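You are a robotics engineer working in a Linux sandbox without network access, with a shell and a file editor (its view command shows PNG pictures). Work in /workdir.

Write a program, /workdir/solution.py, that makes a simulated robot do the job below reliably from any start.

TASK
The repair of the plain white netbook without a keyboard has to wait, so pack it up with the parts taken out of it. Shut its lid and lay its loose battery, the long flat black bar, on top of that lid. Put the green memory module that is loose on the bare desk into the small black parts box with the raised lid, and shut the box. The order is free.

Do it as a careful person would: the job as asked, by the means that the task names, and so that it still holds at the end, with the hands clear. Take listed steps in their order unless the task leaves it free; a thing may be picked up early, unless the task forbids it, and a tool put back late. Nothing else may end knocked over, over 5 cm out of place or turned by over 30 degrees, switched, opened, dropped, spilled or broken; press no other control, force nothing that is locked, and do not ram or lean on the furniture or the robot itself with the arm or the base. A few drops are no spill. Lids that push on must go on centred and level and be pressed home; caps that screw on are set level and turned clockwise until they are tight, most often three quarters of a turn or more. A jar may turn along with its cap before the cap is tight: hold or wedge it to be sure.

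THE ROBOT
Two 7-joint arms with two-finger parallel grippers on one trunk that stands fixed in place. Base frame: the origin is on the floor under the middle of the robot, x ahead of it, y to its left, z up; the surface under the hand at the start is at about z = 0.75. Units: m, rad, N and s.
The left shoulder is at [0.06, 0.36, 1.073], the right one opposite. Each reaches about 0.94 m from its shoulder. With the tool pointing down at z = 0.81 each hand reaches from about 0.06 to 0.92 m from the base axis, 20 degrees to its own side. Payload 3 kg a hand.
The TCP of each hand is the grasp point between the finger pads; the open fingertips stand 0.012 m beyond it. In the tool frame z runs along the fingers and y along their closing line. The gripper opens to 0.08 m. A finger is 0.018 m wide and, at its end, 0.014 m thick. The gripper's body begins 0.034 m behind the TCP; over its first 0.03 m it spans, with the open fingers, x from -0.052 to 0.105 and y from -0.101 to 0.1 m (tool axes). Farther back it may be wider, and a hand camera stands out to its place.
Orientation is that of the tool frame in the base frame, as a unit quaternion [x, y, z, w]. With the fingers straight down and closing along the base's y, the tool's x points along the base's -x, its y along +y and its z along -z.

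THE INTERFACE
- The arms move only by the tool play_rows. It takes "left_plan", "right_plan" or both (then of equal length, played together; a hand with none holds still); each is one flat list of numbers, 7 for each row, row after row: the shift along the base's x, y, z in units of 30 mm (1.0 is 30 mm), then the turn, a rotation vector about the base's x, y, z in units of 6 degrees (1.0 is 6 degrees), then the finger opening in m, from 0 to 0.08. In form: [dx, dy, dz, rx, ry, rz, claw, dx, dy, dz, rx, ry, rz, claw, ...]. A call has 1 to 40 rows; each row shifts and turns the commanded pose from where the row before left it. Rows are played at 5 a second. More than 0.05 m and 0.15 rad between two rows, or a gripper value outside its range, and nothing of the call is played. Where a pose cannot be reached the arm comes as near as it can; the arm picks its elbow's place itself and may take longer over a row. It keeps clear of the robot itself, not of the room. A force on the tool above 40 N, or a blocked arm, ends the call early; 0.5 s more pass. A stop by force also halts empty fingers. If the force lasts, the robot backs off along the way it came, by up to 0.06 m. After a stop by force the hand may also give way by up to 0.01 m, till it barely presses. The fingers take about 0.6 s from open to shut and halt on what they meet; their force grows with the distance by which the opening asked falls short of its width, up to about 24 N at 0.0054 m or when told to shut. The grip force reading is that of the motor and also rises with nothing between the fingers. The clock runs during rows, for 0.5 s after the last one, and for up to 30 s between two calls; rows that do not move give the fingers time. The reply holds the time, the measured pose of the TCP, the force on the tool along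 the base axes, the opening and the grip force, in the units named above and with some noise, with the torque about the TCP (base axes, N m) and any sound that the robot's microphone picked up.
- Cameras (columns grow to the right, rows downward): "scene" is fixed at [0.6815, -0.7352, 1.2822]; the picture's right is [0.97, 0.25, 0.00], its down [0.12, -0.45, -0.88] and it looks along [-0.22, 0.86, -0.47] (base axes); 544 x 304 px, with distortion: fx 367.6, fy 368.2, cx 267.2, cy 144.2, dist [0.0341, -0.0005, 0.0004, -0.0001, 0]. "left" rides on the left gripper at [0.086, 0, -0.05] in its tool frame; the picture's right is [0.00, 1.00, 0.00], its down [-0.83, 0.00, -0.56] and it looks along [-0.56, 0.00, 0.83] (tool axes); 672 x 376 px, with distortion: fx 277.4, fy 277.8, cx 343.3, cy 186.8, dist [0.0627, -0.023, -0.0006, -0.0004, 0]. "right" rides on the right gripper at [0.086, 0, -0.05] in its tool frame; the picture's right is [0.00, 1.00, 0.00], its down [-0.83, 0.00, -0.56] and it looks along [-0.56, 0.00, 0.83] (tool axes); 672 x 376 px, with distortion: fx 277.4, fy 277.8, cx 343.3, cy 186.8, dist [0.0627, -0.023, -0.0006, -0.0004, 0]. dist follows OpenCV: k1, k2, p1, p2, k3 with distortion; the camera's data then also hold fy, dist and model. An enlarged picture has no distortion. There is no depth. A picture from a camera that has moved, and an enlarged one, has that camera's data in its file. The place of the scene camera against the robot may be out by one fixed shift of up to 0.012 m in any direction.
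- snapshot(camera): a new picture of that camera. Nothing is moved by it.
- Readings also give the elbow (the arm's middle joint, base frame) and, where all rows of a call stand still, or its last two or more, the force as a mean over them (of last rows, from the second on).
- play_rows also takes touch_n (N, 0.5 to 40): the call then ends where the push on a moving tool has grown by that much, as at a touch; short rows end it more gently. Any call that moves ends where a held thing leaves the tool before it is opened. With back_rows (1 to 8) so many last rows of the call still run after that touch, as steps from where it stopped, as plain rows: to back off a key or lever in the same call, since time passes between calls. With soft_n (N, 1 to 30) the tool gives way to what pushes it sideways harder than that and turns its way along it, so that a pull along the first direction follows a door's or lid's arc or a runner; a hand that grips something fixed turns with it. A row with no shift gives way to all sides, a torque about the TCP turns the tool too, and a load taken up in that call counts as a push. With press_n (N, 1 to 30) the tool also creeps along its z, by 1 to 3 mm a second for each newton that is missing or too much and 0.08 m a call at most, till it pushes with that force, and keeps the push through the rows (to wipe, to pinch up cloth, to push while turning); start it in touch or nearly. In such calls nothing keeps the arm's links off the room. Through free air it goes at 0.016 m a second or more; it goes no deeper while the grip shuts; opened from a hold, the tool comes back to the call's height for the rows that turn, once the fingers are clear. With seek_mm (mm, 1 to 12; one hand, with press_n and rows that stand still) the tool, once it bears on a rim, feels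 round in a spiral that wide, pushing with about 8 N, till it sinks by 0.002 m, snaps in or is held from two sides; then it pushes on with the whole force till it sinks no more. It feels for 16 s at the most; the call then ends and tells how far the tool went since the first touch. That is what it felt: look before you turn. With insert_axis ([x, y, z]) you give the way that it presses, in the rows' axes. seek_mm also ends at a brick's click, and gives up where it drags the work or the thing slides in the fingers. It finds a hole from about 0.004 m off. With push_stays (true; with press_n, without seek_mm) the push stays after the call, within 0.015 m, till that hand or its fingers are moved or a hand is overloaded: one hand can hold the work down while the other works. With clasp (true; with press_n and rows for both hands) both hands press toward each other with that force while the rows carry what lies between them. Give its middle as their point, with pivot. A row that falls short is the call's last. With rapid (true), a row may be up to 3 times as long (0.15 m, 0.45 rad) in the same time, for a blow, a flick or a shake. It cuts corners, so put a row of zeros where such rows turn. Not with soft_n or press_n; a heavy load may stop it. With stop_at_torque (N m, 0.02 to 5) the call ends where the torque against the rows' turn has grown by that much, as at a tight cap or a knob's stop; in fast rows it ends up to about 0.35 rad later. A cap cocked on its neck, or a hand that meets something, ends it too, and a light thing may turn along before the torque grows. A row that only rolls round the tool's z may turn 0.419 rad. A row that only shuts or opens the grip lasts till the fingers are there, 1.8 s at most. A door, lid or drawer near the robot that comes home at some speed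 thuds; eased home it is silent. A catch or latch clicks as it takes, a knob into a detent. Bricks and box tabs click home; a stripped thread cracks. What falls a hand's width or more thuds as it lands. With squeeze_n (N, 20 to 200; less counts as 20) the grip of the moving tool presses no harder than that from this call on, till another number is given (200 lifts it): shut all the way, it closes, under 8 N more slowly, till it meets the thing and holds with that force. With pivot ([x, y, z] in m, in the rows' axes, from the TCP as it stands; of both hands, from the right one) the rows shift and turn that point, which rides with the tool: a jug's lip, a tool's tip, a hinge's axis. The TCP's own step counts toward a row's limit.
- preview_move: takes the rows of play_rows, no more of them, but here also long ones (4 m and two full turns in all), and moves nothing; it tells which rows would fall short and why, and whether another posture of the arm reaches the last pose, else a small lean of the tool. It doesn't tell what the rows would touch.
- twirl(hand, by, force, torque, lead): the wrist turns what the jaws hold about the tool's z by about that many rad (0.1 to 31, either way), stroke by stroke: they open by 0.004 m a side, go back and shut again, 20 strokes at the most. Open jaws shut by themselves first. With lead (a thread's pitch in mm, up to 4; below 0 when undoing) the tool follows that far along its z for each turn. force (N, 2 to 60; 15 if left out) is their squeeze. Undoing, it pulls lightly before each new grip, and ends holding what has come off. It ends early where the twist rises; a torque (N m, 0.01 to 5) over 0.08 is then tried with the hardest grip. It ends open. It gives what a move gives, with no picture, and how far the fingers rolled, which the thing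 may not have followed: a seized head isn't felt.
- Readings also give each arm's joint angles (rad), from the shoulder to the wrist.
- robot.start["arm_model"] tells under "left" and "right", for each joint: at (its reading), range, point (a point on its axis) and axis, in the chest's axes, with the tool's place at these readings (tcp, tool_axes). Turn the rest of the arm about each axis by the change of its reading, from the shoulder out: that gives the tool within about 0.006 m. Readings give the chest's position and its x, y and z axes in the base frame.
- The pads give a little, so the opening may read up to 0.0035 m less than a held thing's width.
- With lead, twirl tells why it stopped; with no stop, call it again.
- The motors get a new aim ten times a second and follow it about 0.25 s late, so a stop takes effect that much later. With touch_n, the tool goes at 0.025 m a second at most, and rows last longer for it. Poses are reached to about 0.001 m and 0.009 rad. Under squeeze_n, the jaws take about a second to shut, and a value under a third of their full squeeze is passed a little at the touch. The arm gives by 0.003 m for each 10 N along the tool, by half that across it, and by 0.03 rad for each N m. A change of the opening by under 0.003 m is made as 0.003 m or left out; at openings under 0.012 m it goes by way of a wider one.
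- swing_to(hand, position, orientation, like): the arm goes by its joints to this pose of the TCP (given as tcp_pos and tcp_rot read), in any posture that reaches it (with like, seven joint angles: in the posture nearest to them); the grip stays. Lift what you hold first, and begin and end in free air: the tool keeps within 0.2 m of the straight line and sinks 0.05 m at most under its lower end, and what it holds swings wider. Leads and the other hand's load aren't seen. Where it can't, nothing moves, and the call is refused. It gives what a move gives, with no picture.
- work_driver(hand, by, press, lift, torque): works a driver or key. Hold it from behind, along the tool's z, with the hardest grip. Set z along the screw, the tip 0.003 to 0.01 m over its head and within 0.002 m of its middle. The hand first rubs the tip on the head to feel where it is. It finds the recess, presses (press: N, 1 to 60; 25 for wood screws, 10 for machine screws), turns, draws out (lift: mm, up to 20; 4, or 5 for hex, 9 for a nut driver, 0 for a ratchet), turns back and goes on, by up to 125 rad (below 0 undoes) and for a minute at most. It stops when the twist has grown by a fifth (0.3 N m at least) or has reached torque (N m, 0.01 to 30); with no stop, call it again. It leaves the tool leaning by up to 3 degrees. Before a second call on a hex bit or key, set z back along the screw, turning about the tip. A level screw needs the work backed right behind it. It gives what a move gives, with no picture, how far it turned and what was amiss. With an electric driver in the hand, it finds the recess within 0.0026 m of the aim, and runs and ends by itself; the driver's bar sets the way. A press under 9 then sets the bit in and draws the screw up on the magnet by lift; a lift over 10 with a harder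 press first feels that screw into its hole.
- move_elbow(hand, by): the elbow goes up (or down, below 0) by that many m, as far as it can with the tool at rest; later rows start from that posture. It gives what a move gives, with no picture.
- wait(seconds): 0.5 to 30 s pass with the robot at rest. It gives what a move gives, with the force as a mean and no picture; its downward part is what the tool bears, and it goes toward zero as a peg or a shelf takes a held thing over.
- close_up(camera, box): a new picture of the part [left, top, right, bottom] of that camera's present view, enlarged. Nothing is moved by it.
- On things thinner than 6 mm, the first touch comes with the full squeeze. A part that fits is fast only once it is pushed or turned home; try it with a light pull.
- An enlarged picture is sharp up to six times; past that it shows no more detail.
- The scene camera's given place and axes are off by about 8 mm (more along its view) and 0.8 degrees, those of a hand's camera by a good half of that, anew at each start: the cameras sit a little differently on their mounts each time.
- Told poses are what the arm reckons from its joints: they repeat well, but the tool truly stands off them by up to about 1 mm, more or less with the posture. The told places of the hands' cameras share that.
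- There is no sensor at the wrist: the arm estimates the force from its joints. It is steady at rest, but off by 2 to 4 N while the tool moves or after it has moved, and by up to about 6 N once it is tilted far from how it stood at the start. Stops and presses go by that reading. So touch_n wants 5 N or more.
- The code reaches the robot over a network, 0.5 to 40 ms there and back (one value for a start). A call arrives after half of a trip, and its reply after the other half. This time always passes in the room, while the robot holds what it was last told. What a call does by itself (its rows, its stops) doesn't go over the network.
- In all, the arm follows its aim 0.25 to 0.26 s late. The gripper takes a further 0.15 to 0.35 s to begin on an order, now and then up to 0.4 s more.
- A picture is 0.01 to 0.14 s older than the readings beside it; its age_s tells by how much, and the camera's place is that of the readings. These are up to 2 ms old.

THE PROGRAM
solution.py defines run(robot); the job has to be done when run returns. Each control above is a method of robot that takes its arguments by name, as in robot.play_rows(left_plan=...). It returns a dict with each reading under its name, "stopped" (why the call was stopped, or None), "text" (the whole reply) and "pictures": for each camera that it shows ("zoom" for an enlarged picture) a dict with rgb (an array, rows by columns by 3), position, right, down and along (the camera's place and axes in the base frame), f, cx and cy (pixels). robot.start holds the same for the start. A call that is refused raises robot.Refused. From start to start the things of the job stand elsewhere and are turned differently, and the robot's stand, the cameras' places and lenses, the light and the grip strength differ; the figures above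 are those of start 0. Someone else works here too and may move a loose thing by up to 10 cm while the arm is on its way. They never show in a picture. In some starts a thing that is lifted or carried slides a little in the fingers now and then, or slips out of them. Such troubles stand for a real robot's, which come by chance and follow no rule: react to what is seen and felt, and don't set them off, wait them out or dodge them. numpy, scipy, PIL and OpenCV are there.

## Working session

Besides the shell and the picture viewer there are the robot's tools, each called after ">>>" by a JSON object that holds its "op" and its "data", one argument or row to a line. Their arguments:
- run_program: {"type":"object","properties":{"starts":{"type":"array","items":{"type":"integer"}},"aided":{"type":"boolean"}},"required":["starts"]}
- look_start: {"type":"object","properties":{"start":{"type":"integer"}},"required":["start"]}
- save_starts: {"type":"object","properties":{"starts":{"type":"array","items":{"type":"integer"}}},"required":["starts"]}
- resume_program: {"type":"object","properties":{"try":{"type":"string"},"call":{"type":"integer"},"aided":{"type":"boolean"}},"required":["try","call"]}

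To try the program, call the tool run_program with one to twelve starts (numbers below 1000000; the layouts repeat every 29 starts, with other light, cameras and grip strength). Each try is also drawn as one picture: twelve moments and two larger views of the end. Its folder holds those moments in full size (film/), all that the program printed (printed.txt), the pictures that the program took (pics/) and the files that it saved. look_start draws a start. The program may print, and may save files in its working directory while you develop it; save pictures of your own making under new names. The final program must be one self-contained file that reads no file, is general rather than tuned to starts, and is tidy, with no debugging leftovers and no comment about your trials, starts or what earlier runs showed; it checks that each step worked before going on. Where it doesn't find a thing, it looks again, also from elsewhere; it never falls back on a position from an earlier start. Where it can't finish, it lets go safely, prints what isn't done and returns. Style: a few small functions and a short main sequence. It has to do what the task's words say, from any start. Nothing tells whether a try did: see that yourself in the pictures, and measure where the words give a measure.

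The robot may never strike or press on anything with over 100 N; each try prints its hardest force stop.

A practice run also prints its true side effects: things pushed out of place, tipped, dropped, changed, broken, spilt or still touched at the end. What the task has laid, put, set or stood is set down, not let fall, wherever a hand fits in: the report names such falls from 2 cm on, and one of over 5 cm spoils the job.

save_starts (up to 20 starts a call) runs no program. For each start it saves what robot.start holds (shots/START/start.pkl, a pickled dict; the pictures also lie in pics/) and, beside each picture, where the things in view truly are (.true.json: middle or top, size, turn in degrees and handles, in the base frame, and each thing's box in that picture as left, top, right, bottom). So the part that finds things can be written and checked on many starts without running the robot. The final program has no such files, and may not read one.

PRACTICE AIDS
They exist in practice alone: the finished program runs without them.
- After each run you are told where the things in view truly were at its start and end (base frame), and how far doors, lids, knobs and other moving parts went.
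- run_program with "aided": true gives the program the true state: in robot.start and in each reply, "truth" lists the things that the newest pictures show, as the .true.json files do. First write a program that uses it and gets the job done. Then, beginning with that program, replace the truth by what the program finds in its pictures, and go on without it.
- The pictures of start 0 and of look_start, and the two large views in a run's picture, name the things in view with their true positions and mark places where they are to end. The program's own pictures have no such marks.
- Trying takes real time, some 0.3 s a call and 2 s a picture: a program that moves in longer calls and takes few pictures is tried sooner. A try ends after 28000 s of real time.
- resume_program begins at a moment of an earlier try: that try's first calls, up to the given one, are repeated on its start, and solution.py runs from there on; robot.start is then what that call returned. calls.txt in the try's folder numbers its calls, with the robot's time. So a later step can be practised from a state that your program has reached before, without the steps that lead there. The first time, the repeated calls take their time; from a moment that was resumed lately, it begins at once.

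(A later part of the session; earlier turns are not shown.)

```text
truly, at the start (base frame, m): plain netbook lid middle [0.448, 0.272, 0.843], turned to 134.3 degrees (shut 0.0, open 115.0); netbook battery middle [0.55, -0.225, 0.759], turned 0.0 degrees; plain netbook middle [0.32, 0.202, 0.761], turned -61.0 degrees; memory module middle [0.34, -0.15, 0.752], turned -90.0 degrees; parts box middle [0.749, -0.025, 0.765], turned 51.0 degrees; parts box lid middle [0.697, 0.016, 0.835], turned to 100.0 degrees (shut 0.0, open 105.0); disc lid middle [0.689, 0.232, 0.865], turned to -0.0 degrees (shut 0.0, open 80.0); tuning dial middle [0.678, 0.142, 0.869], turned to 60.0 degrees (shut 0.0, open 240.0); volume dial middle [0.678, 0.322, 0.869], turned to 60.0 degrees (shut 0.0, open 240.0); play button middle [0.706, 0.144, 0.863], slid to -0.0 (shut 0.0, open 0.002); mode switch middle [0.705, 0.329, 0.866], slid to 0.0 (shut 0.0, open 0.018); carrying handle middle [0.754, 0.232, 0.85], turned to -0.0 degrees (shut 0.0, open 90.0); cd radio middle [0.682, 0.232, 0.806], turned -90.0 degrees; power supply switch middle [0.721, -0.397, 0.837], turned to -12.0 degrees (shut -12.0, open 12.0); cross bit middle [0.58, -0.265, 0.758], turned -90.0 degrees; plain netbook top cover middle [0.315, 0.199, 0.765], turned -61.0 degrees
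truly, at the end (base frame, m): plain netbook lid middle [0.318, 0.2, 0.783], turned to -0.0 degrees (shut 0.0, open 115.0); netbook battery middle [0.315, 0.202, 0.797], turned -41.0 degrees; plain netbook middle [0.318, 0.2, 0.761], turned -61.0 degrees; memory module middle [0.749, -0.025, 0.759], turned -39.0 degrees; parts box middle [0.75, -0.026, 0.765], turned 51.0 degrees; parts box lid middle [0.75, -0.026, 0.783], turned to -0.0 degrees (shut 0.0, open 105.0); toothbrush middle [0.392, -0.533, 0.756], turned 21.0 degrees; dusting brush middle [0.368, -0.481, 0.756], turned 23.0 degrees; long flat screwdriver middle [0.434, -0.566, 0.763], turned 30.0 degrees; charging plug middle [0.586, -0.46, 0.756], turned 8.0 degrees; screw tin middle [0.393, -0.286, 0.764], turned -90.0 degrees; volume dial middle [0.678, 0.322, 0.869], turned to 60.0 degrees (shut 0.0, open 240.0); precision screwdriver middle [0.58, -0.334, 0.761], turned -90.0 degrees; spare netbook keyboard middle [0.335, -0.78, 0.752], turned -86.0 degrees; mode switch middle [0.705, 0.329, 0.866], slid to 0.0 (shut 0.0, open 0.018); power supply switch middle [0.721, -0.397, 0.837], turned to -12.0 degrees (shut -12.0, open 12.0)
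truly, parts that move: plain netbook lid turns from 0 (shut) to 115 (open) degrees: 134.3 at the start, -0 to 134.3 on the way, -0 at the end; parts box lid turns from 0 (shut) to 105 (open) degrees: 100 at the start, -0 to 100.1 on the way, -0 at the end; disc lid turns from 0 (shut) to 80 (open) degrees: -0 at the start, -0 to -0 on the way, -0 at the end; tuning dial turns from 0 (shut) to 240 (open) degrees: 60 at the start, 60 to 60 on the way, 60 at the end; volume dial turns from 0 (shut) to 240 (open) degrees: 60 at the start, 60 to 60 on the way, 60 at the end; play button slides from 0 (shut) to 2 (open) mm: -0 at the start, -0 to -0 on the way, -0 at the end; mode switch slides from 0 (shut) to 18 (open) mm: 0 at the start, 0 to 0 on the way, 0 at the end; carrying handle turns from 0 (shut) to 90 (open) degrees: -0 at the start, -0 to -0 on the way, -0 at the end
Setback: the left hand lost what it held

start 671: the program ran to its end; ended at 553 s after 177 calls; force stops 0; side effects: none; picture: runs/043_start671/film.png
truly, at the start (base frame, m): plain netbook lid middle [0.448, 0.322, 0.843], turned to 134.3 degrees (shut 0.0, open 115.0); netbook battery middle [0.55, -0.175, 0.759], turned 0.0 degrees; plain netbook middle [0.32, 0.252, 0.761], turned -61.0 degrees; memory module middle [0.34, -0.1, 0.752], turned -90.0 degrees; parts box middle [0.784, 0.034, 0.766], turned 39.0 degrees; parts box lid middle [0.739, 0.091, 0.833], turned to 104.8 degrees (shut 0.0, open 105.0); volume dial middle [0.678, 0.372, 0.869], turned to 60.0 degrees (shut 0.0, open 240.0); disc lid middle [0.689, 0.282, 0.865], turned to -0.0 degrees (shut 0.0, open 80.0); tuning dial middle [0.678, 0.192, 0.869], turned to 60.0 degrees (shut 0.0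, open 240.0); mode switch middle [0.705, 0.379, 0.866], slid to 0.0 (shut 0.0, open 0.018); plain netbook power button middle [0.428, 0.189, 0.776], slid to -0.0 (shut 0.0, open 0.001); play button middle [0.706, 0.194, 0.863], slid to -0.0 (shut 0.0, open 0.002); cd radio middle [0.682, 0.282, 0.806], turned -90.0 degrees; power supply switch middle [0.721, -0.347, 0.837], turned to -12.0 degrees (shut -12.0, open 12.0); plain netbook top cover middle [0.315, 0.249, 0.765], turned -61.0 degrees; carrying handle middle [0.754, 0.282, 0.85], turned to -0.0 degrees (shut 0.0, open 90.0)
truly, at the end (base frame, m): plain netbook lid middle [0.319, 0.25, 0.783], turned to -0.0 degrees (shut 0.0, open 115.0); plain netbook middle [0.319, 0.25, 0.761], turned -62.0 degrees; memory module middle [0.783, 0.037, 0.761], turned -43.0 degrees; parts box middle [0.78, 0.029, 0.765], turned 41.0 degrees; parts box lid middle [0.781, 0.029, 0.783], turned to -0.0 degrees (shut 0.0, open 105.0); toothbrush middle [0.392, -0.483, 0.756], turned 21.0 degrees; long flat screwdriver middle [0.434, -0.516, 0.763], turned 30.0 degrees; dusting brush middle [0.368, -0.431, 0.756], turned 23.0 degrees; volume dial middle [0.678, 0.372, 0.869], turned to 60.0 degrees (shut 0.0, open 240.0); spare netbook keyboard middle [0.335, -0.73, 0.752], turned -86.0 degrees; charging plug middle [0.586, -0.41, 0.756], turned 8.0 degrees; carton flap middle [0.581, -0.793, 0.848], turned to -0.0 degrees (shut 0.0, open 120.0); mode switch middle [0.705, 0.379, 0.866], slid to 0.0 (shut 0.0, open 0.018); plain netbook top cover middle [0.314, 0.248, 0.765], turned -62.0 degrees; voltage dial middle [0.723, -0.422, 0.842], turned to 0.0 degrees (shut 0.0, open 240.0); screw tin middle [0.393, -0.236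, 0.764], turned -90.0 degrees
truly, parts that move: plain netbook lid turns from 0 (shut) to 115 (open) degrees: 134.3 at the start, -0 to 134.3 on the way, -0 at the end; parts box lid turns from 0 (shut) to 105 (open) degrees: 104.8 at the start, -0 to 105 on the way, -0 at the end; volume dial turns from 0 (shut) to 240 (open) degrees: 60 at the start, 60 to 60 on the way, 60 at the end; disc lid turns from 0 (shut) to 80 (open) degrees: -0 at the start, -0 to -0 on the way, -0 at the end; tuning dial turns from 0 (shut) to 240 (open) degrees: 60 at the start, 60 to 60 on the way, 60 at the end; mode switch slides from 0 (shut) to 18 (open) mm: 0 at the start, 0 to 0 on the way, 0 at the end; plain netbook power button slides from 0 (shut) to 1 (open) mm: -0 at the start, -0 to -0 on the way, -0 at the end; play button slides from 0 (shut) to 2 (open) mm: -0 at the start, -0 to -0 on the way, -0 at the end
Setback: the left hand lost what it held

start 672: the program ran to its end; ended at 432 s after 137 calls; force stops 0; side effects: none; picture: runs/043_start672/film.png
truly, at the start (base frame, m): plain netbook lid middle [0.448, 0.272, 0.843], turned to 134.3 degrees (shut 0.0, open 115.0); netbook battery middle [0.55, -0.225, 0.759], turned 0.0 degrees; plain netbook middle [0.32, 0.202, 0.761], turned -61.0 degrees; memory module middle [0.34, -0.15, 0.752], turned -90.0 degrees; parts box middle [0.738, -0.014, 0.765], turned -67.0 degrees; parts box lid middle [0.799, 0.012, 0.835], turned to 100.0 degrees (shut 0.0, open 105.0); volume dial middle [0.678, 0.322, 0.869], turned to 60.0 degrees (shut 0.0, open 240.0); disc lid middle [0.689, 0.232, 0.865], turned to -0.0 degrees (shut 0.0, open 80.0); stickered netbook lid middle [0.498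, -0.032, 0.782], turned to -0.0 degrees (shut 0.0, open 115.0); tuning dial middle [0.678, 0.142, 0.869], turned to 60.0 degrees (shut 0.0, open 240.0); mode switch middle [0.705, 0.329, 0.866], slid to 0.0 (shut 0.0, open 0.018); stickered netbook top cover middle [0.493, -0.033, 0.765], turned -80.0 degrees; stickered netbook middle [0.505, -0.031, 0.762], turned -80.0 degrees; plain netbook power button middle [0.428, 0.139, 0.776], slid to -0.0 (shut 0.0, open 0.001); play button middle [0.706, 0.144, 0.863], slid to -0.0 (shut 0.0, open 0.002); cross bit middle [0.58, -0.265, 0.758], turned -90.0 degrees
truly, at the end (base frame, m): plain netbook lid middle [0.318, 0.201, 0.783], turned to -0.0 degrees (shut 0.0, open 115.0); netbook battery middle [0.316, 0.201, 0.797], turned -41.0 degrees; plain netbook middle [0.319, 0.2, 0.761], turned -61.0 degrees; memory module middle [0.742, -0.015, 0.759], turned -161.0 degrees; parts box middle [0.741, -0.02, 0.765], turned -67.0 degrees; parts box lid middle [0.741, -0.02, 0.783], turned to -0.0 degrees (shut 0.0, open 105.0); toothbrush middle [0.392, -0.533, 0.756], turned 21.0 degrees; dusting brush middle [0.368, -0.481, 0.756], turned 23.0 degrees; long flat screwdriver middle [0.434, -0.566, 0.763], turned 30.0 degrees; charging plug middle [0.586, -0.46, 0.756], turned 8.0 degrees; screw tin middle [0.393, -0.286, 0.764], turned -90.0 degrees; volume dial middle [0.678, 0.322, 0.869], turned to 60.0 degrees (shut 0.0, open 240.0); precision screwdriver middle [0.58, -0.334, 0.761], turned -90.0 degrees; voltage dial middle [0.723, -0.472, 0.842], turned to 0.0 degrees (shut 0.0, open 240.0); spare netbook keyboard middle [0.335, -0.78, 0.752], turned -86.0 degrees; power supply switch middle [0.721, -0.397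, 0.837], turned to -12.0 degrees (shut -12.0, open 12.0)
truly, parts that move: plain netbook lid turns from 0 (shut) to 115 (open) degrees: 134.3 at the start, -0 to 134.3 on the way, -0 at the end; parts box lid turns from 0 (shut) to 105 (open) degrees: 100 at the start, -0 to 100.1 on the way, -0 at the end; volume dial turns from 0 (shut) to 240 (open) degrees: 60 at the start, 60 to 60 on the way, 60 at the end; disc lid turns from 0 (shut) to 80 (open) degrees: -0 at the start, -0 to -0 on the way, -0 at the end; stickered netbook lid turns from 0 (shut) to 115 (open) degrees: -0 at the start, -0 to -0 on the way, -0 at the end; tuning dial turns from 0 (shut) to 240 (open) degrees: 60 at the start, 60 to 60 on the way, 60 at the end; mode switch slides from 0 (shut) to 18 (open) mm: 0 at the start, 0 to 0 on the way, 0 at the end; plain netbook power button slides from 0 (shut) to 1 (open) mm: -0 at the start, -0 to -0 on the way, -0 at the end

start 673: the program ran to its end; ended at 660 s after 214 calls; force stops 0; side effects: none; picture: runs/043_start673/film.png
truly, at the start (base frame, m): plain netbook lid middle [0.448, 0.272, 0.843], turned to 134.3 degrees (shut 0.0, open 115.0); netbook battery middle [0.55, -0.225, 0.759], turned 0.0 degrees; plain netbook middle [0.32, 0.202, 0.761], turned -61.0 degrees; memory module middle [0.34, -0.15, 0.752], turned -90.0 degrees; parts box middle [0.783, -0.054, 0.765], turned 92.0 degrees; parts box lid middle [0.717, -0.056, 0.835], turned to 100.0 degrees (shut 0.0, open 105.0); volume dial middle [0.678, 0.322, 0.869], turned to 60.0 degrees (shut 0.0, open 240.0); mode switch middle [0.705, 0.329, 0.866], slid to 0.0 (shut 0.0, open 0.018); disc lid middle [0.689, 0.232, 0.865],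 turned to -0.0 degrees (shut 0.0, open 80.0); tuning dial middle [0.678, 0.142, 0.869], turned to 60.0 degrees (shut 0.0, open 240.0); carrying handle middle [0.754, 0.232, 0.85], turned to -0.0 degrees (shut 0.0, open 90.0); play button middle [0.706, 0.144, 0.863], slid to -0.0 (shut 0.0, open 0.002); cd radio middle [0.682, 0.232, 0.806], turned -90.0 degrees; stickered netbook lid middle [0.498, -0.032, 0.782], turned to -0.0 degrees (shut 0.0, open 115.0); cross bit middle [0.58, -0.265, 0.758], turned -90.0 degrees; wire loop middle [0.688, -0.158, 0.752], turned -90.0 degrees
truly, at the end (base frame, m): plain netbook lid middle [0.318, 0.2, 0.783], turned to -0.0 degrees (shut 0.0, open 115.0); netbook battery middle [0.318, 0.198, 0.797], turned -41.0 degrees; plain netbook middle [0.318, 0.2, 0.761], turned -61.0 degrees; memory module middle [0.78, -0.055, 0.759], turned 5.0 degrees; parts box middle [0.783, -0.059, 0.765], turned 92.0 degrees; parts box lid middle [0.784, -0.059, 0.783], turned to -0.0 degrees (shut 0.0, open 105.0); toothbrush middle [0.392, -0.533, 0.756], turned 21.0 degrees; dusting brush middle [0.368, -0.481, 0.756], turned 23.0 degrees; long flat screwdriver middle [0.434, -0.566, 0.763], turned 30.0 degrees; charging plug middle [0.586, -0.46, 0.756], turned 8.0 degrees; screw tin middle [0.393, -0.286, 0.764], turned -90.0 degrees; volume dial middle [0.678, 0.322, 0.869], turned to 60.0 degrees (shut 0.0, open 240.0); precision screwdriver middle [0.58, -0.334, 0.761], turned -90.0 degrees; spare netbook keyboard middle [0.335, -0.78, 0.752], turned -86.0 degrees; power supply switch middle [0.721, -0.397, 0.837], turned to -12.0 degrees (shut -12.0, open 12.0)
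truly, parts that move: plain netbook lid turns from 0 (shut) to 115 (open) degrees: 134.3 at the start, -0 to 134.3 on the way, -0 at the end; parts box lid turns from 0 (shut) to 105 (open) degrees: 100 at the start, -0 to 100.1 on the way, -0 at the end; volume dial turns from 0 (shut) to 240 (open) degrees: 60 at the start, 60 to 60 on the way, 60 at the end; mode switch slides from 0 (shut) to 18 (open) mm: 0 at the start, 0 to 0 on the way, 0 at the end; disc lid turns from 0 (shut) to 80 (open) degrees: -0 at the start, -0 to -0 on the way, -0 at the end; tuning dial turns from 0 (shut) to 240 (open) degrees: 60 at the start, 60 to 60 on the way, 60 at the end; carrying handle turns from 0 (shut) to 90 (open) degrees: -0 at the start, -0 to -0 on the way, -0 at the end; play button slides from 0 (shut) to 2 (open) mm: -0 at the start, -0 to -0 on the way, -0 at the end
Setback: the memory module is not in the fingers
Setback: the memory module is not in its place yet

start 674: the program ran to its end; ended at 431 s after 135 calls; force stops 0; side effects: none; picture: runs/043_start674/film.png
truly, at the start (base frame, m): plain netbook lid middle [0.498, 0.322, 0.843], turned to 134.3 degrees (shut 0.0, open 115.0); netbook battery middle [0.6, -0.175, 0.759], turned 0.0 degrees; plain netbook middle [0.37, 0.252, 0.761], turned -61.0 degrees; memory module middle [0.39, -0.1, 0.752], turned -90.0 degrees; parts box middle [0.831, 0.012, 0.765], turned 173.0 degrees; parts box lid middle [0.823, -0.054, 0.835], turned to 100.0 degrees (shut 0.0, open 105.0); volume dial middle [0.728, 0.372, 0.869], turned to 60.0 degrees (shut 0.0, open 240.0); disc lid middle [0.739, 0.282, 0.865], turned to -0.0 degrees (shut 0.0, open 80.0); mode switch middle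 [0.755, 0.379, 0.866], slid to 0.0 (shut 0.0, open 0.018); tuning dial middle [0.728, 0.192, 0.869], turned to 60.0 degrees (shut 0.0, open 240.0); play button middle [0.756, 0.194, 0.863], slid to -0.0 (shut 0.0, open 0.002); carrying handle middle [0.804, 0.282, 0.85], turned to -0.0 degrees (shut 0.0, open 90.0); cd radio middle [0.732, 0.282, 0.806], turned -90.0 degrees; power supply switch middle [0.771, -0.347, 0.837], turned to -12.0 degrees (shut -12.0, open 12.0); cross bit middle [0.63, -0.215, 0.758], turned -90.0 degrees; plain netbook top cover middle [0.365, 0.249, 0.765], turned -61.0 degrees
truly, at the end (base frame, m): plain netbook lid middle [0.368, 0.25, 0.783], turned to -0.0 degrees (shut 0.0, open 115.0); netbook battery middle [0.367, 0.25, 0.797], turned -41.0 degrees; plain netbook middle [0.368, 0.25, 0.761], turned -62.0 degrees; memory module middle [0.835, 0.012, 0.759], turned -81.0 degrees; parts box middle [0.824, 0.013, 0.765], turned 172.0 degrees; parts box lid middle [0.824, 0.013, 0.783], turned to -0.0 degrees (shut 0.0, open 105.0); toothbrush middle [0.442, -0.483, 0.756], turned 21.0 degrees; dusting brush middle [0.418, -0.431, 0.756], turned 23.0 degrees; long flat screwdriver middle [0.484, -0.516, 0.763], turned 30.0 degrees; spare netbook keyboard middle [0.385, -0.73, 0.752], turned -86.0 degrees; plain netbook top cover middle [0.363, 0.248, 0.765], turned -62.0 degrees; charging plug middle [0.636, -0.41, 0.756], turned 8.0 degrees; carton flap middle [0.631, -0.793, 0.848], turned to -0.0 degrees (shut 0.0, open 120.0); screw tin middle [0.443, -0.236, 0.764], turned -90.0 degrees
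truly, parts that move: plain netbook lid turns from 0 (shut) to 115 (open) degrees: 134.3 at the start, -0 to 134.3 on the way, -0 at the end; parts box lid turns from 0 (shut) to 105 (open) degrees: 100 at the start, -0 to 100.1 on the way, -0 at the end; volume dial turns from 0 (shut) to 240 (open) degrees: 60 at the start, 60 to 60 on the way, 60 at the end; disc lid turns from 0 (shut) to 80 (open) degrees: -0 at the start, -0 to -0 on the way, -0 at the end; mode switch slides from 0 (shut) to 18 (open) mm: 0 at the start, 0 to 0 on the way, 0 at the end; tuning dial turns from 0 (shut) to 240 (open) degrees: 60 at the start, 60 to 60 on the way, 60 at the end; play button slides from 0 (shut) to 2 (open) mm: -0 at the start, -0 to -0 on the way, -0 at the end; carrying handle turns from 0 (shut) to 90 (open) degrees: -0 at the start, -0 to -0 on the way, -0 at the end

start 675: the program ran to its end; ended at 426 s after 135 calls; force stops 0; side effects: none; picture: runs/043_start675/film.png
truly, at the start (base frame, m): plain netbook lid middle [0.498, 0.272, 0.843], turned to 134.3 degrees (shut 0.0, open 115.0); netbook battery middle [0.6, -0.225, 0.759], turned 0.0 degrees; plain netbook middle [0.37, 0.202, 0.761], turned -61.0 degrees; memory module middle [0.39, -0.15, 0.752], turned -90.0 degrees; parts box middle [0.848, -0.02, 0.767], turned 45.0 degrees; parts box lid middle [0.801, 0.028, 0.835], turned to 99.0 degrees (shut 0.0, open 105.0); volume dial middle [0.728, 0.322, 0.869], turned to 60.0 degrees (shut 0.0, open 240.0); disc lid middle [0.739, 0.232, 0.865], turned to -0.0 degrees (shut 0.0, open 80.0); tuning dial middle [0.728, 0.142, 0.869], turned to 60.0 degrees (shut 0.0, open 240.0); mode switch middle [0.755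, 0.329, 0.866], slid to 0.0 (shut 0.0, open 0.018); play button middle [0.756, 0.144, 0.863], slid to -0.0 (shut 0.0, open 0.002); plain netbook power button middle [0.478, 0.139, 0.776], slid to -0.0 (shut 0.0, open 0.001); cd radio middle [0.732, 0.232, 0.806], turned -90.0 degrees; stickered netbook lid middle [0.548, -0.032, 0.782], turned to -0.0 degrees (shut 0.0, open 115.0); carrying handle middle [0.804, 0.232, 0.85], turned to -0.0 degrees (shut 0.0, open 90.0); plain netbook top cover middle [0.365, 0.199, 0.765], turned -61.0 degrees
truly, at the end (base frame, m): plain netbook lid middle [0.368, 0.201, 0.783], turned to -0.0 degrees (shut 0.0, open 115.0); netbook battery middle [0.367, 0.201, 0.797], turned 99.0 degrees; plain netbook middle [0.369, 0.201, 0.761], turned -61.0 degrees; memory module middle [0.851, -0.021, 0.76], turned -19.0 degrees; parts box middle [0.844, -0.027, 0.766], turned 50.0 degrees; parts box lid middle [0.844, -0.027, 0.784], turned to -0.0 degrees (shut 0.0, open 105.0); toothbrush middle [0.442, -0.533, 0.756], turned 21.0 degrees; dusting brush middle [0.418, -0.481, 0.756], turned 23.0 degrees; long flat screwdriver middle [0.484, -0.566, 0.763], turned 30.0 degrees; screw tin middle [0.443, -0.286, 0.764], turned -90.0 degrees; charging plug middle [0.636, -0.46, 0.756], turned 8.0 degrees; spare netbook keyboard middle [0.385, -0.78, 0.752], turned -86.0 degrees
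truly, parts that move: plain netbook lid turns from 0 (shut) to 115 (open) degrees: 134.3 at the start, -0 to 134.3 on the way, -0 at the end; parts box lid turns from 0 (shut) to 105 (open) degrees: 99 at the start, -0 to 99 on the way, -0 at the end; volume dial turns from 0 (shut) to 240 (open) degrees: 60 at the start, 60 to 60 on the way, 60 at the end; disc lid turns from 0 (shut) to 80 (open) degrees: -0 at the start, -0 to -0 on the way, -0 at the end; tuning dial turns from 0 (shut) to 240 (open) degrees: 60 at the start, 60 to 60 on the way, 60 at the end; mode switch slides from 0 (shut) to 18 (open) mm: 0 at the start, 0 to 0 on the way, 0 at the end; play button slides from 0 (shut) to 2 (open) mm: -0 at the start, -0 to -0 on the way, -0 at the end; plain netbook power button slides from 0 (shut) to 1 (open) mm: -0 at the start, -0 to -0 on the way, -0 at the end

start 676: the program ran to its end; ended at 430 s after 137 calls; force stops 0; side effects: none; picture: runs/043_start676/film.png
truly, at the start (base frame, m): plain netbook lid middle [0.548, 0.272, 0.843], turned to 134.3 degrees (shut 0.0, open 115.0); netbook battery middle [0.65, -0.225, 0.759], turned 0.0 degrees; plain netbook middle [0.42, 0.202, 0.761], turned -61.0 degrees; memory module middle [0.44, -0.15, 0.752], turned -90.0 degrees; parts box middle [0.828, -0.008, 0.765], turned -9.0 degrees; parts box lid middle [0.838, 0.057, 0.835], turned to 100.0 degrees (shut 0.0, open 105.0); stickered netbook right touchpad button middle [0.509, -0.069, 0.775], slid to -0.0 (shut 0.0, open 0.001); screw tin middle [0.493, -0.286, 0.764], turned -90.0 degrees; rubber pad middle [0.505, -0.314, 0.753], turned -5.0 degrees; stickered netbook left touchpad button middle [0.502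, -0.029, 0.775], slid to -0.0 (shut 0.0, open 0.001); stickered netbook lid middle [0.598, -0.032, 0.782], turned to -0.0 degrees (shut 0.0, open 115.0); volume dial middle [0.778, 0.322, 0.869], turned to 60.0 degrees (shut 0.0, open 240.0); stickered netbook top cover middle [0.593, -0.033, 0.765], turned -80.0 degrees; stickered netbook middle [0.605, -0.031, 0.762], turned -80.0 degrees; mode switch middle [0.805, 0.329, 0.866], slid to 0.0 (shut 0.0, open 0.018); disc lid middle [0.789, 0.232, 0.865], turned to -0.0 degrees (shut 0.0, open 80.0)
truly, at the end (base frame, m): plain netbook lid middle [0.418, 0.2, 0.783], turned to -0.0 degrees (shut 0.0, open 115.0); netbook battery middle [0.417, 0.2, 0.797], turned 98.0 degrees; plain netbook middle [0.418, 0.2, 0.761], turned -62.0 degrees; memory module middle [0.833, -0.01, 0.759], turned -101.0 degrees; parts box middle [0.828, -0.009, 0.765], turned -9.0 degrees; parts box lid middle [0.827, -0.009, 0.783], turned to -0.0 degrees (shut 0.0, open 105.0); toothbrush middle [0.492, -0.533, 0.756], turned 21.0 degrees; dusting brush middle [0.468, -0.481, 0.756], turned 23.0 degrees; long flat screwdriver middle [0.534, -0.566, 0.763], turned 30.0 degrees; screw tin middle [0.493, -0.286, 0.764], turned -90.0 degrees; spare netbook keyboard middle [0.435, -0.78, 0.752], turned -86.0 degrees
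truly, parts that move: plain netbook lid turns from 0 (shut) to 115 (open) degrees: 134.3 at the start, -0 to 134.3 on the way, -0 at the end; parts box lid turns from 0 (shut) to 105 (open) degrees: 100 at the start, -0 to 100.1 on the way, -0 at the end; stickered netbook right touchpad button slides from 0 (shut) to 1 (open) mm: -0 at the start, -0 to -0 on the way, -0 at the end; stickered netbook left touchpad button slides from 0 (shut) to 1 (open) mm: -0 at the start, -0 to -0 on the way, -0 at the end; stickered netbook lid turns from 0 (shut) to 115 (open) degrees: -0 at the start, -0 to -0 on the way, -0 at the end; volume dial turns from 0 (shut) to 240 (open) degrees: 60 at the start, 60 to 60 on the way, 60 at the end; mode switch slides from 0 (shut) to 18 (open) mm: 0 at the start, 0 to 0 on the way, 0 at the end; disc lid turns from 0 (shut) to 80 (open) degrees: -0 at the start, -0 to -0 on the way, -0 at the end

start 677: the program ran to its end; ended at 428 s after 135 calls; force stops 0; side effects: none; picture: runs/043_start677/film.png
truly, at the start (base frame, m): plain netbook lid middle [0.448, 0.272, 0.843], turned to 134.3 degrees (shut 0.0, open 115.0); netbook battery middle [0.55, -0.225, 0.759], turned 0.0 degrees; plain netbook middle [0.32, 0.202, 0.761], turned -61.0 degrees; memory module middle [0.34, -0.15, 0.752], turned -90.0 degrees; parts box middle [0.817, -0.021, 0.767], turned -127.0 degrees; parts box lid middle [0.868, -0.061, 0.838], turned to 100.0 degrees (shut 0.0, open 105.0); disc lid middle [0.689, 0.232, 0.865], turned to -0.0 degrees (shut 0.0, open 80.0); volume dial middle [0.678, 0.322, 0.869], turned to 60.0 degrees (shut 0.0, open 240.0); tuning dial middle [0.678, 0.142, 0.869], turned to 60.0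 degrees (shut 0.0, open 240.0); mode switch middle [0.705, 0.329, 0.866], slid to 0.0 (shut 0.0, open 0.018); play button middle [0.706, 0.144, 0.863], slid to -0.0 (shut 0.0, open 0.002); cd radio middle [0.682, 0.232, 0.806], turned -90.0 degrees; carrying handle middle [0.754, 0.232, 0.85], turned to -0.0 degrees (shut 0.0, open 90.0); plain netbook power button middle [0.428, 0.139, 0.776], slid to -0.0 (shut 0.0, open 0.001); cross bit middle [0.58, -0.265, 0.758], turned -90.0 degrees; precision screwdriver middle [0.58, -0.334, 0.761], turned -90.0 degrees
truly, at the end (base frame, m): plain netbook lid middle [0.318, 0.2, 0.783], turned to -0.0 degrees (shut 0.0, open 115.0); netbook battery middle [0.316, 0.202, 0.797], turned 98.0 degrees; plain netbook middle [0.318, 0.2, 0.761], turned -62.0 degrees; memory module middle [0.818, -0.019, 0.76], turned -36.0 degrees; parts box middle [0.815, -0.02, 0.767], turned -126.0 degrees; parts box lid middle [0.814, -0.02, 0.784], turned to -0.0 degrees (shut 0.0, open 105.0); toothbrush middle [0.392, -0.533, 0.756], turned 21.0 degrees; dusting brush middle [0.368, -0.481, 0.756], turned 23.0 degrees; long flat screwdriver middle [0.434, -0.566, 0.763], turned 30.0 degrees; charging plug middle [0.586, -0.46, 0.756], turned 8.0 degrees; screw tin middle [0.393, -0.286, 0.764], turned -90.0 degrees; volume dial middle [0.678, 0.322, 0.869], turned to 60.0 degrees (shut 0.0, open 240.0); precision screwdriver middle [0.58, -0.334, 0.761], turned -90.0 degrees; spare netbook keyboard middle [0.335, -0.78, 0.752], turned -86.0 degrees; power supply switch middle [0.721, -0.397, 0.837], turned to -12.0 degrees (shut -12.0, open 12.0)
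truly, parts that move: plain netbook lid turns from 0 (shut) to 115 (open) degrees: 134.3 at the start, -0 to 134.3 on the way, -0 at the end; parts box lid turns from 0 (shut) to 105 (open) degrees: 100 at the start, -0 to 101.1 on the way, -0 at the end; disc lid turns from 0 (shut) to 80 (open) degrees: -0 at the start, -0 to -0 on the way, -0 at the end; volume dial turns from 0 (shut) to 240 (open) degrees: 60 at the start, 60 to 60 on the way, 60 at the end; tuning dial turns from 0 (shut) to 240 (open) degrees: 60 at the start, 60 to 60 on the way, 60 at the end; mode switch slides from 0 (shut) to 18 (open) mm: 0 at the start, 0 to 0 on the way, 0 at the end; play button slides from 0 (shut) to 2 (open) mm: -0 at the start, -0 to -0 on the way, -0 at the end; carrying handle turns from 0 (shut) to 90 (open) degrees: -0 at the start, -0 to -0 on the way, -0 at the end

start 678: the program ran to its end; ended at 434 s after 137 calls; force stops 0; side effects: none; picture: runs/043_start678/film.png
truly, at the start (base frame, m): plain netbook lid middle [0.448, 0.272, 0.843], turned to 134.3 degrees (shut 0.0, open 115.0); netbook battery middle [0.55, -0.225, 0.759], turned 0.0 degrees; plain netbook middle [0.32, 0.202, 0.761], turned -61.0 degrees; memory module middle [0.34, -0.15, 0.752], turned -90.0 degrees; parts box middle [0.783, 0.002, 0.765], turned 4.0 degrees; parts box lid middle [0.778, 0.068, 0.835], turned to 100.0 degrees (shut 0.0, open 105.0); power supply switch middle [0.721, -0.397, 0.837], turned to -12.0 degrees (shut -12.0, open 12.0); cross bit middle [0.58, -0.265, 0.758], turned -90.0 degrees; volume dial middle [0.678, 0.322, 0.869], turned to 60.0 degrees (shut 0.0, open 240.0); disc lid middle [0.689, 0.232, 0.865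], turned to -0.0 degrees (shut 0.0, open 80.0); tuning dial middle [0.678, 0.142, 0.869], turned to 60.0 degrees (shut 0.0, open 240.0); wire loop middle [0.688, -0.158, 0.752], turned -90.0 degrees; bench power supply middle [0.755, -0.362, 0.792], turned -91.0 degrees; precision screwdriver middle [0.58, -0.334, 0.761], turned -90.0 degrees; mode switch middle [0.705, 0.329, 0.866], slid to 0.0 (shut 0.0, open 0.018); voltage dial middle [0.723, -0.472, 0.842], turned to 0.0 degrees (shut 0.0, open 240.0)
truly, at the end (base frame, m): plain netbook lid middle [0.318, 0.201, 0.783], turned to -0.0 degrees (shut 0.0, open 115.0); netbook battery middle [0.315, 0.198, 0.797], turned -41.0 degrees; plain netbook middle [0.318, 0.2, 0.761], turned -61.0 degrees; memory module middle [0.783, 0.001, 0.759], turned -85.0 degrees; parts box middle [0.773, 0.0, 0.765], turned 4.0 degrees; parts box lid middle [0.773, -0.001, 0.783], turned to -0.0 degrees (shut 0.0, open 105.0); toothbrush middle [0.392, -0.533, 0.756], turned 21.0 degrees; dusting brush middle [0.368, -0.481, 0.756], turned 23.0 degrees; long flat screwdriver middle [0.434, -0.566, 0.763], turned 30.0 degrees; charging plug middle [0.586, -0.46, 0.756], turned 8.0 degrees; screw tin middle [0.393, -0.286, 0.764], turned -90.0 degrees; volume dial middle [0.678, 0.322, 0.869], turned to 60.0 degrees (shut 0.0, open 240.0); precision screwdriver middle [0.58, -0.335, 0.761], turned -90.0 degrees; voltage dial middle [0.723, -0.472, 0.842], turned to 0.0 degrees (shut 0.0, open 240.0); spare netbook keyboard middle [0.335, -0.78, 0.752], turned -86.0 degrees; mode switch middle [0.705, 0.329, 0.866], slid to 0.0 (shut 0.0, open 0.018)
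truly, parts that move: plain netbook lid turns from 0 (shut) to 115 (open) degrees: 134.3 at the start, -0 to 134.3 on the way, -0 at the end; parts box lid turns from 0 (shut) to 105 (open) degrees: 100 at the start, -0 to 100.1 on the way, -0 at the end; power supply switch turns from -12 (shut) to 12 (open) degrees: -12 at the start, -12 to -12 on the way, -12 at the end; volume dial turns from 0 (shut) to 240 (open) degrees: 60 at the start, 60 to 60 on the way, 60 at the end; disc lid turns from 0 (shut) to 80 (open) degrees: -0 at the start, -0 to -0 on the way, -0 at the end; tuning dial turns from 0 (shut) to 240 (open) degrees: 60 at the start, 60 to 60 on the way, 60 at the end; mode switch slides from 0 (shut) to 18 (open) mm: 0 at the start, 0 to 0 on the way, 0 at the end; voltage dial turns from 0 (shut) to 240 (open) degrees: 0 at the start, 0 to 0 on the way, 0 at the end
```

View /workdir/runs/043_start671/film.png

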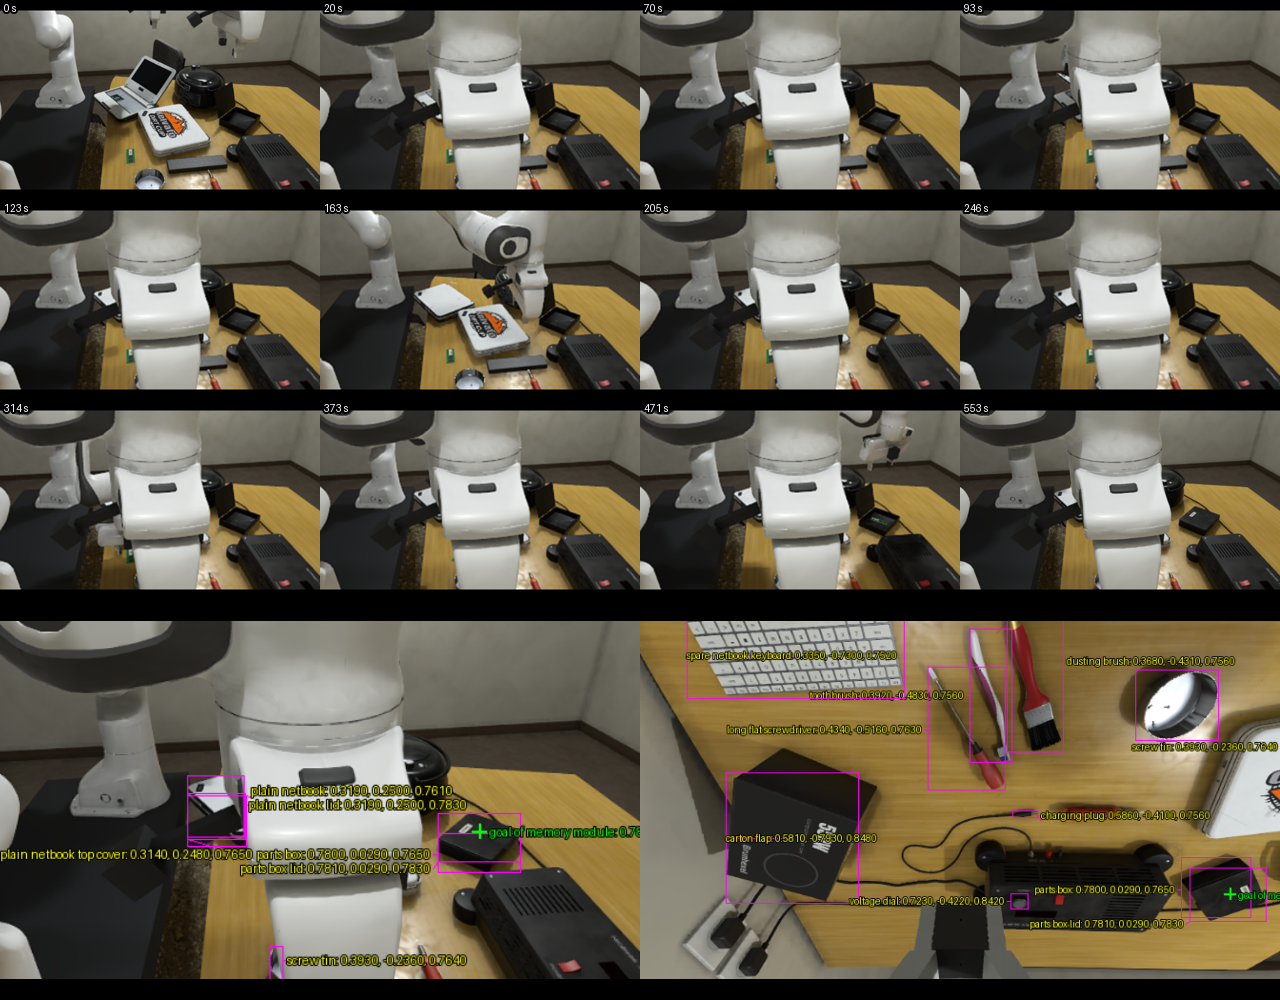

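View /workdir/runs/043_start669/film.png

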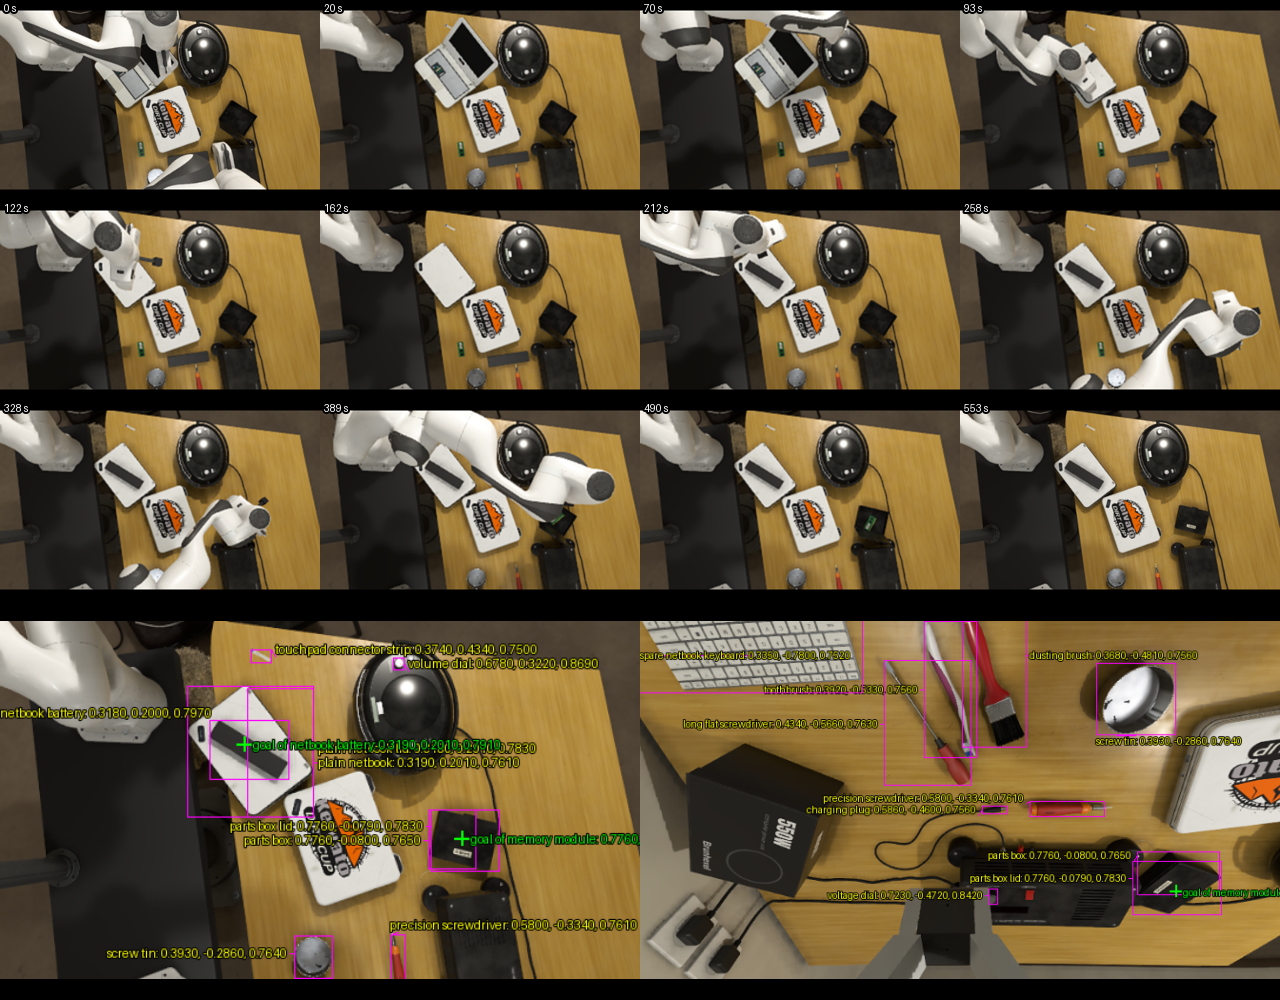

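```bash
cd /workdir/runs/043_start669; ls; cut -c1-230 calls.txt | sed -n 125,176p
```

```text
calls.txt
film
film.png
pics
printed.txt
solution.py
125 380.9 s swing_to
126 385.2 s play_rows
127 385.2 s snapshot
128 389.2 s play_rows
129 389.2 s snapshot
130 393.3 s play_rows
131 393.3 s snapshot
132 399.9 s play_rows
133 401.9 s swing_to
134 405.8 s play_rows
135 405.8 s snapshot
136 410.0 s play_rows
137 410.0 s snapshot
138 413.8 s play_rows
139 413.8 s snapshot
140 438.8 s play_rows
141 442.3 s play_rows
142 446.1 s play_rows
143 450.2 s play_rows
144 452.2 s play_rows
145 453.6 s play_rows
146 459.1 s play_rows
147 461.9 s play_rows
148 464.0 s play_rows
149 467.9 s play_rows
150 468.9 s swing_to
151 473.4 s play_rows
152 473.4 s snapshot
153 477.4 s play_rows
154 477.4 s snapshot
155 481.9 s play_rows
156 481.9 s snapshot
157 488.1 s play_rows
158 490.0 s swing_to
159 494.0 s play_rows
160 494.0 s snapshot
161 498.1 s play_rows
162 498.1 s snapshot
163 502.3 s play_rows
164 502.3 s snapshot
165 518.7 s play_rows
166 520.2 s play_rows
167 524.2 s play_rows
168 532.8 s play_rows
169 536.3 s play_rows
170 538.5 s play_rows
171 540.0 s play_rows
172 544.0 s play_rows
173 546.3 s play_rows
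174 548.4 s play_rows
175 552.3 s play_rows
176 553.5 s swing_to
```

```bash
cd /workdir/runs/043_start671; ls pics | grep png | tr '\n' ' '; echo; cd ../043_start669;  ls pics | grep png | tr '\n' ' '; cat /workdir/dev/mont.py
```

```text
000_left.png 000_right.png 000_scene.png 005_left.png 007_left.png 010_left.png 015_right.png 018_right.png 020_right.png 025_left.png 028_left.png 030_left.png 050_left.png 052_left.png 055_left.png 060_right.png 063_right.png 065_right.png 089_left.png 091_left.png 094_left.png 097_left.png 099_left.png 101_left.png 106_right.png 108_right.png 111_right.png 113_right.png 116_right.png 118_right.png 134_left.png 137_left.png 139_left.png 143_right.png 146_right.png 148_right.png 153_left.png 155_left.png 157_left.png 162_right.png 164_right.png 166_right.png 187_left.png 190_left.png 192_left.png 196_right.png 198_right.png 200_right.png 
000_left.png 000_right.png 000_scene.png 005_left.png 007_left.png 010_left.png 015_right.png 018_right.png 020_right.png 025_left.png 028_left.png 030_left.png 050_left.png 052_left.png 055_left.png 060_right.png 063_right.png 065_right.png 088_left.png 091_left.png 093_left.png 096_left.png 098_left.png 100_left.png 105_right.png 107_right.png 110_right.png 112_right.png 115_right.png 117_right.png 139_left.png 142_left.png 144_left.png 148_right.png 151_right.png 153_right.png 157_left.png 160_left.png 162_left.png 166_right.png 169_right.png 171_right.png 186_left.png 188_left.png 190_left.png 195_right.png 197_right.png 199_right.png import sys,cv2,numpy as np,os
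def mont(files,out,cols=2,w=672,h=380,gamma=1.0):
    ims=[]
    for f in files:
        im=cv2.imread(f) if isinstance(f,str) else f
        s=min(w/im.shape[1],h/im.shape[0]); im=cv2.resize(im,None,fx=s,fy=s,interpolation=cv2.INTER_AREA if s<1 else cv2.INTER_CUBIC)
        if gamma!=1: im=(255*(im/255.)**gamma).astype(np.uint8)
        c=np.zeros((h,w,3),np.uint8); c[:im.shape[0],:im.shape[1]]=im[:h,:w]
        if isinstance(f,str): cv2.putText(c,os.path.basename(f)[:-4],(3,14),0,0.5,(0,255,255),1)
        ims.append(c)
    while len(ims)%cols: ims.append(np.zeros((h,w,3),np.uint8))
    cv2.imwrite(out,np.vstack([np.hstack(ims[i:i+cols]) for i in range(0,len(ims),cols)]))
if __name__=='__main__':
    mont(sys.argv[3:],sys.argv[1],int(sys.argv[2]),gamma=float(os.environ.get('G',1)),w=int(os.environ.get('W',672)),h=int(os.environ.get('H',380)))
```

```bash
cd /workdir/runs/043_start671/pics; W=448 H=252 python3 /workdir/dev/mont.py /tmp/a.png 3 089_left.png 091_left.png 094_left.png 134_left.png 137_left.png 139_left.png 187_left.png 190_left.png 192_left.png; cd ../../043_start669/pics; G=0.6 W=448 H=252 python3 /workdir/dev/mont.py /tmp/b.png 3 157_left.png 160_left.png 162_left.png 166_right.png 169_right.png 171_right.png 186_left.png 188_left.png 190_left.png 195_right.png 197_right.png 199_right.png
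```

```text
(no output)
```

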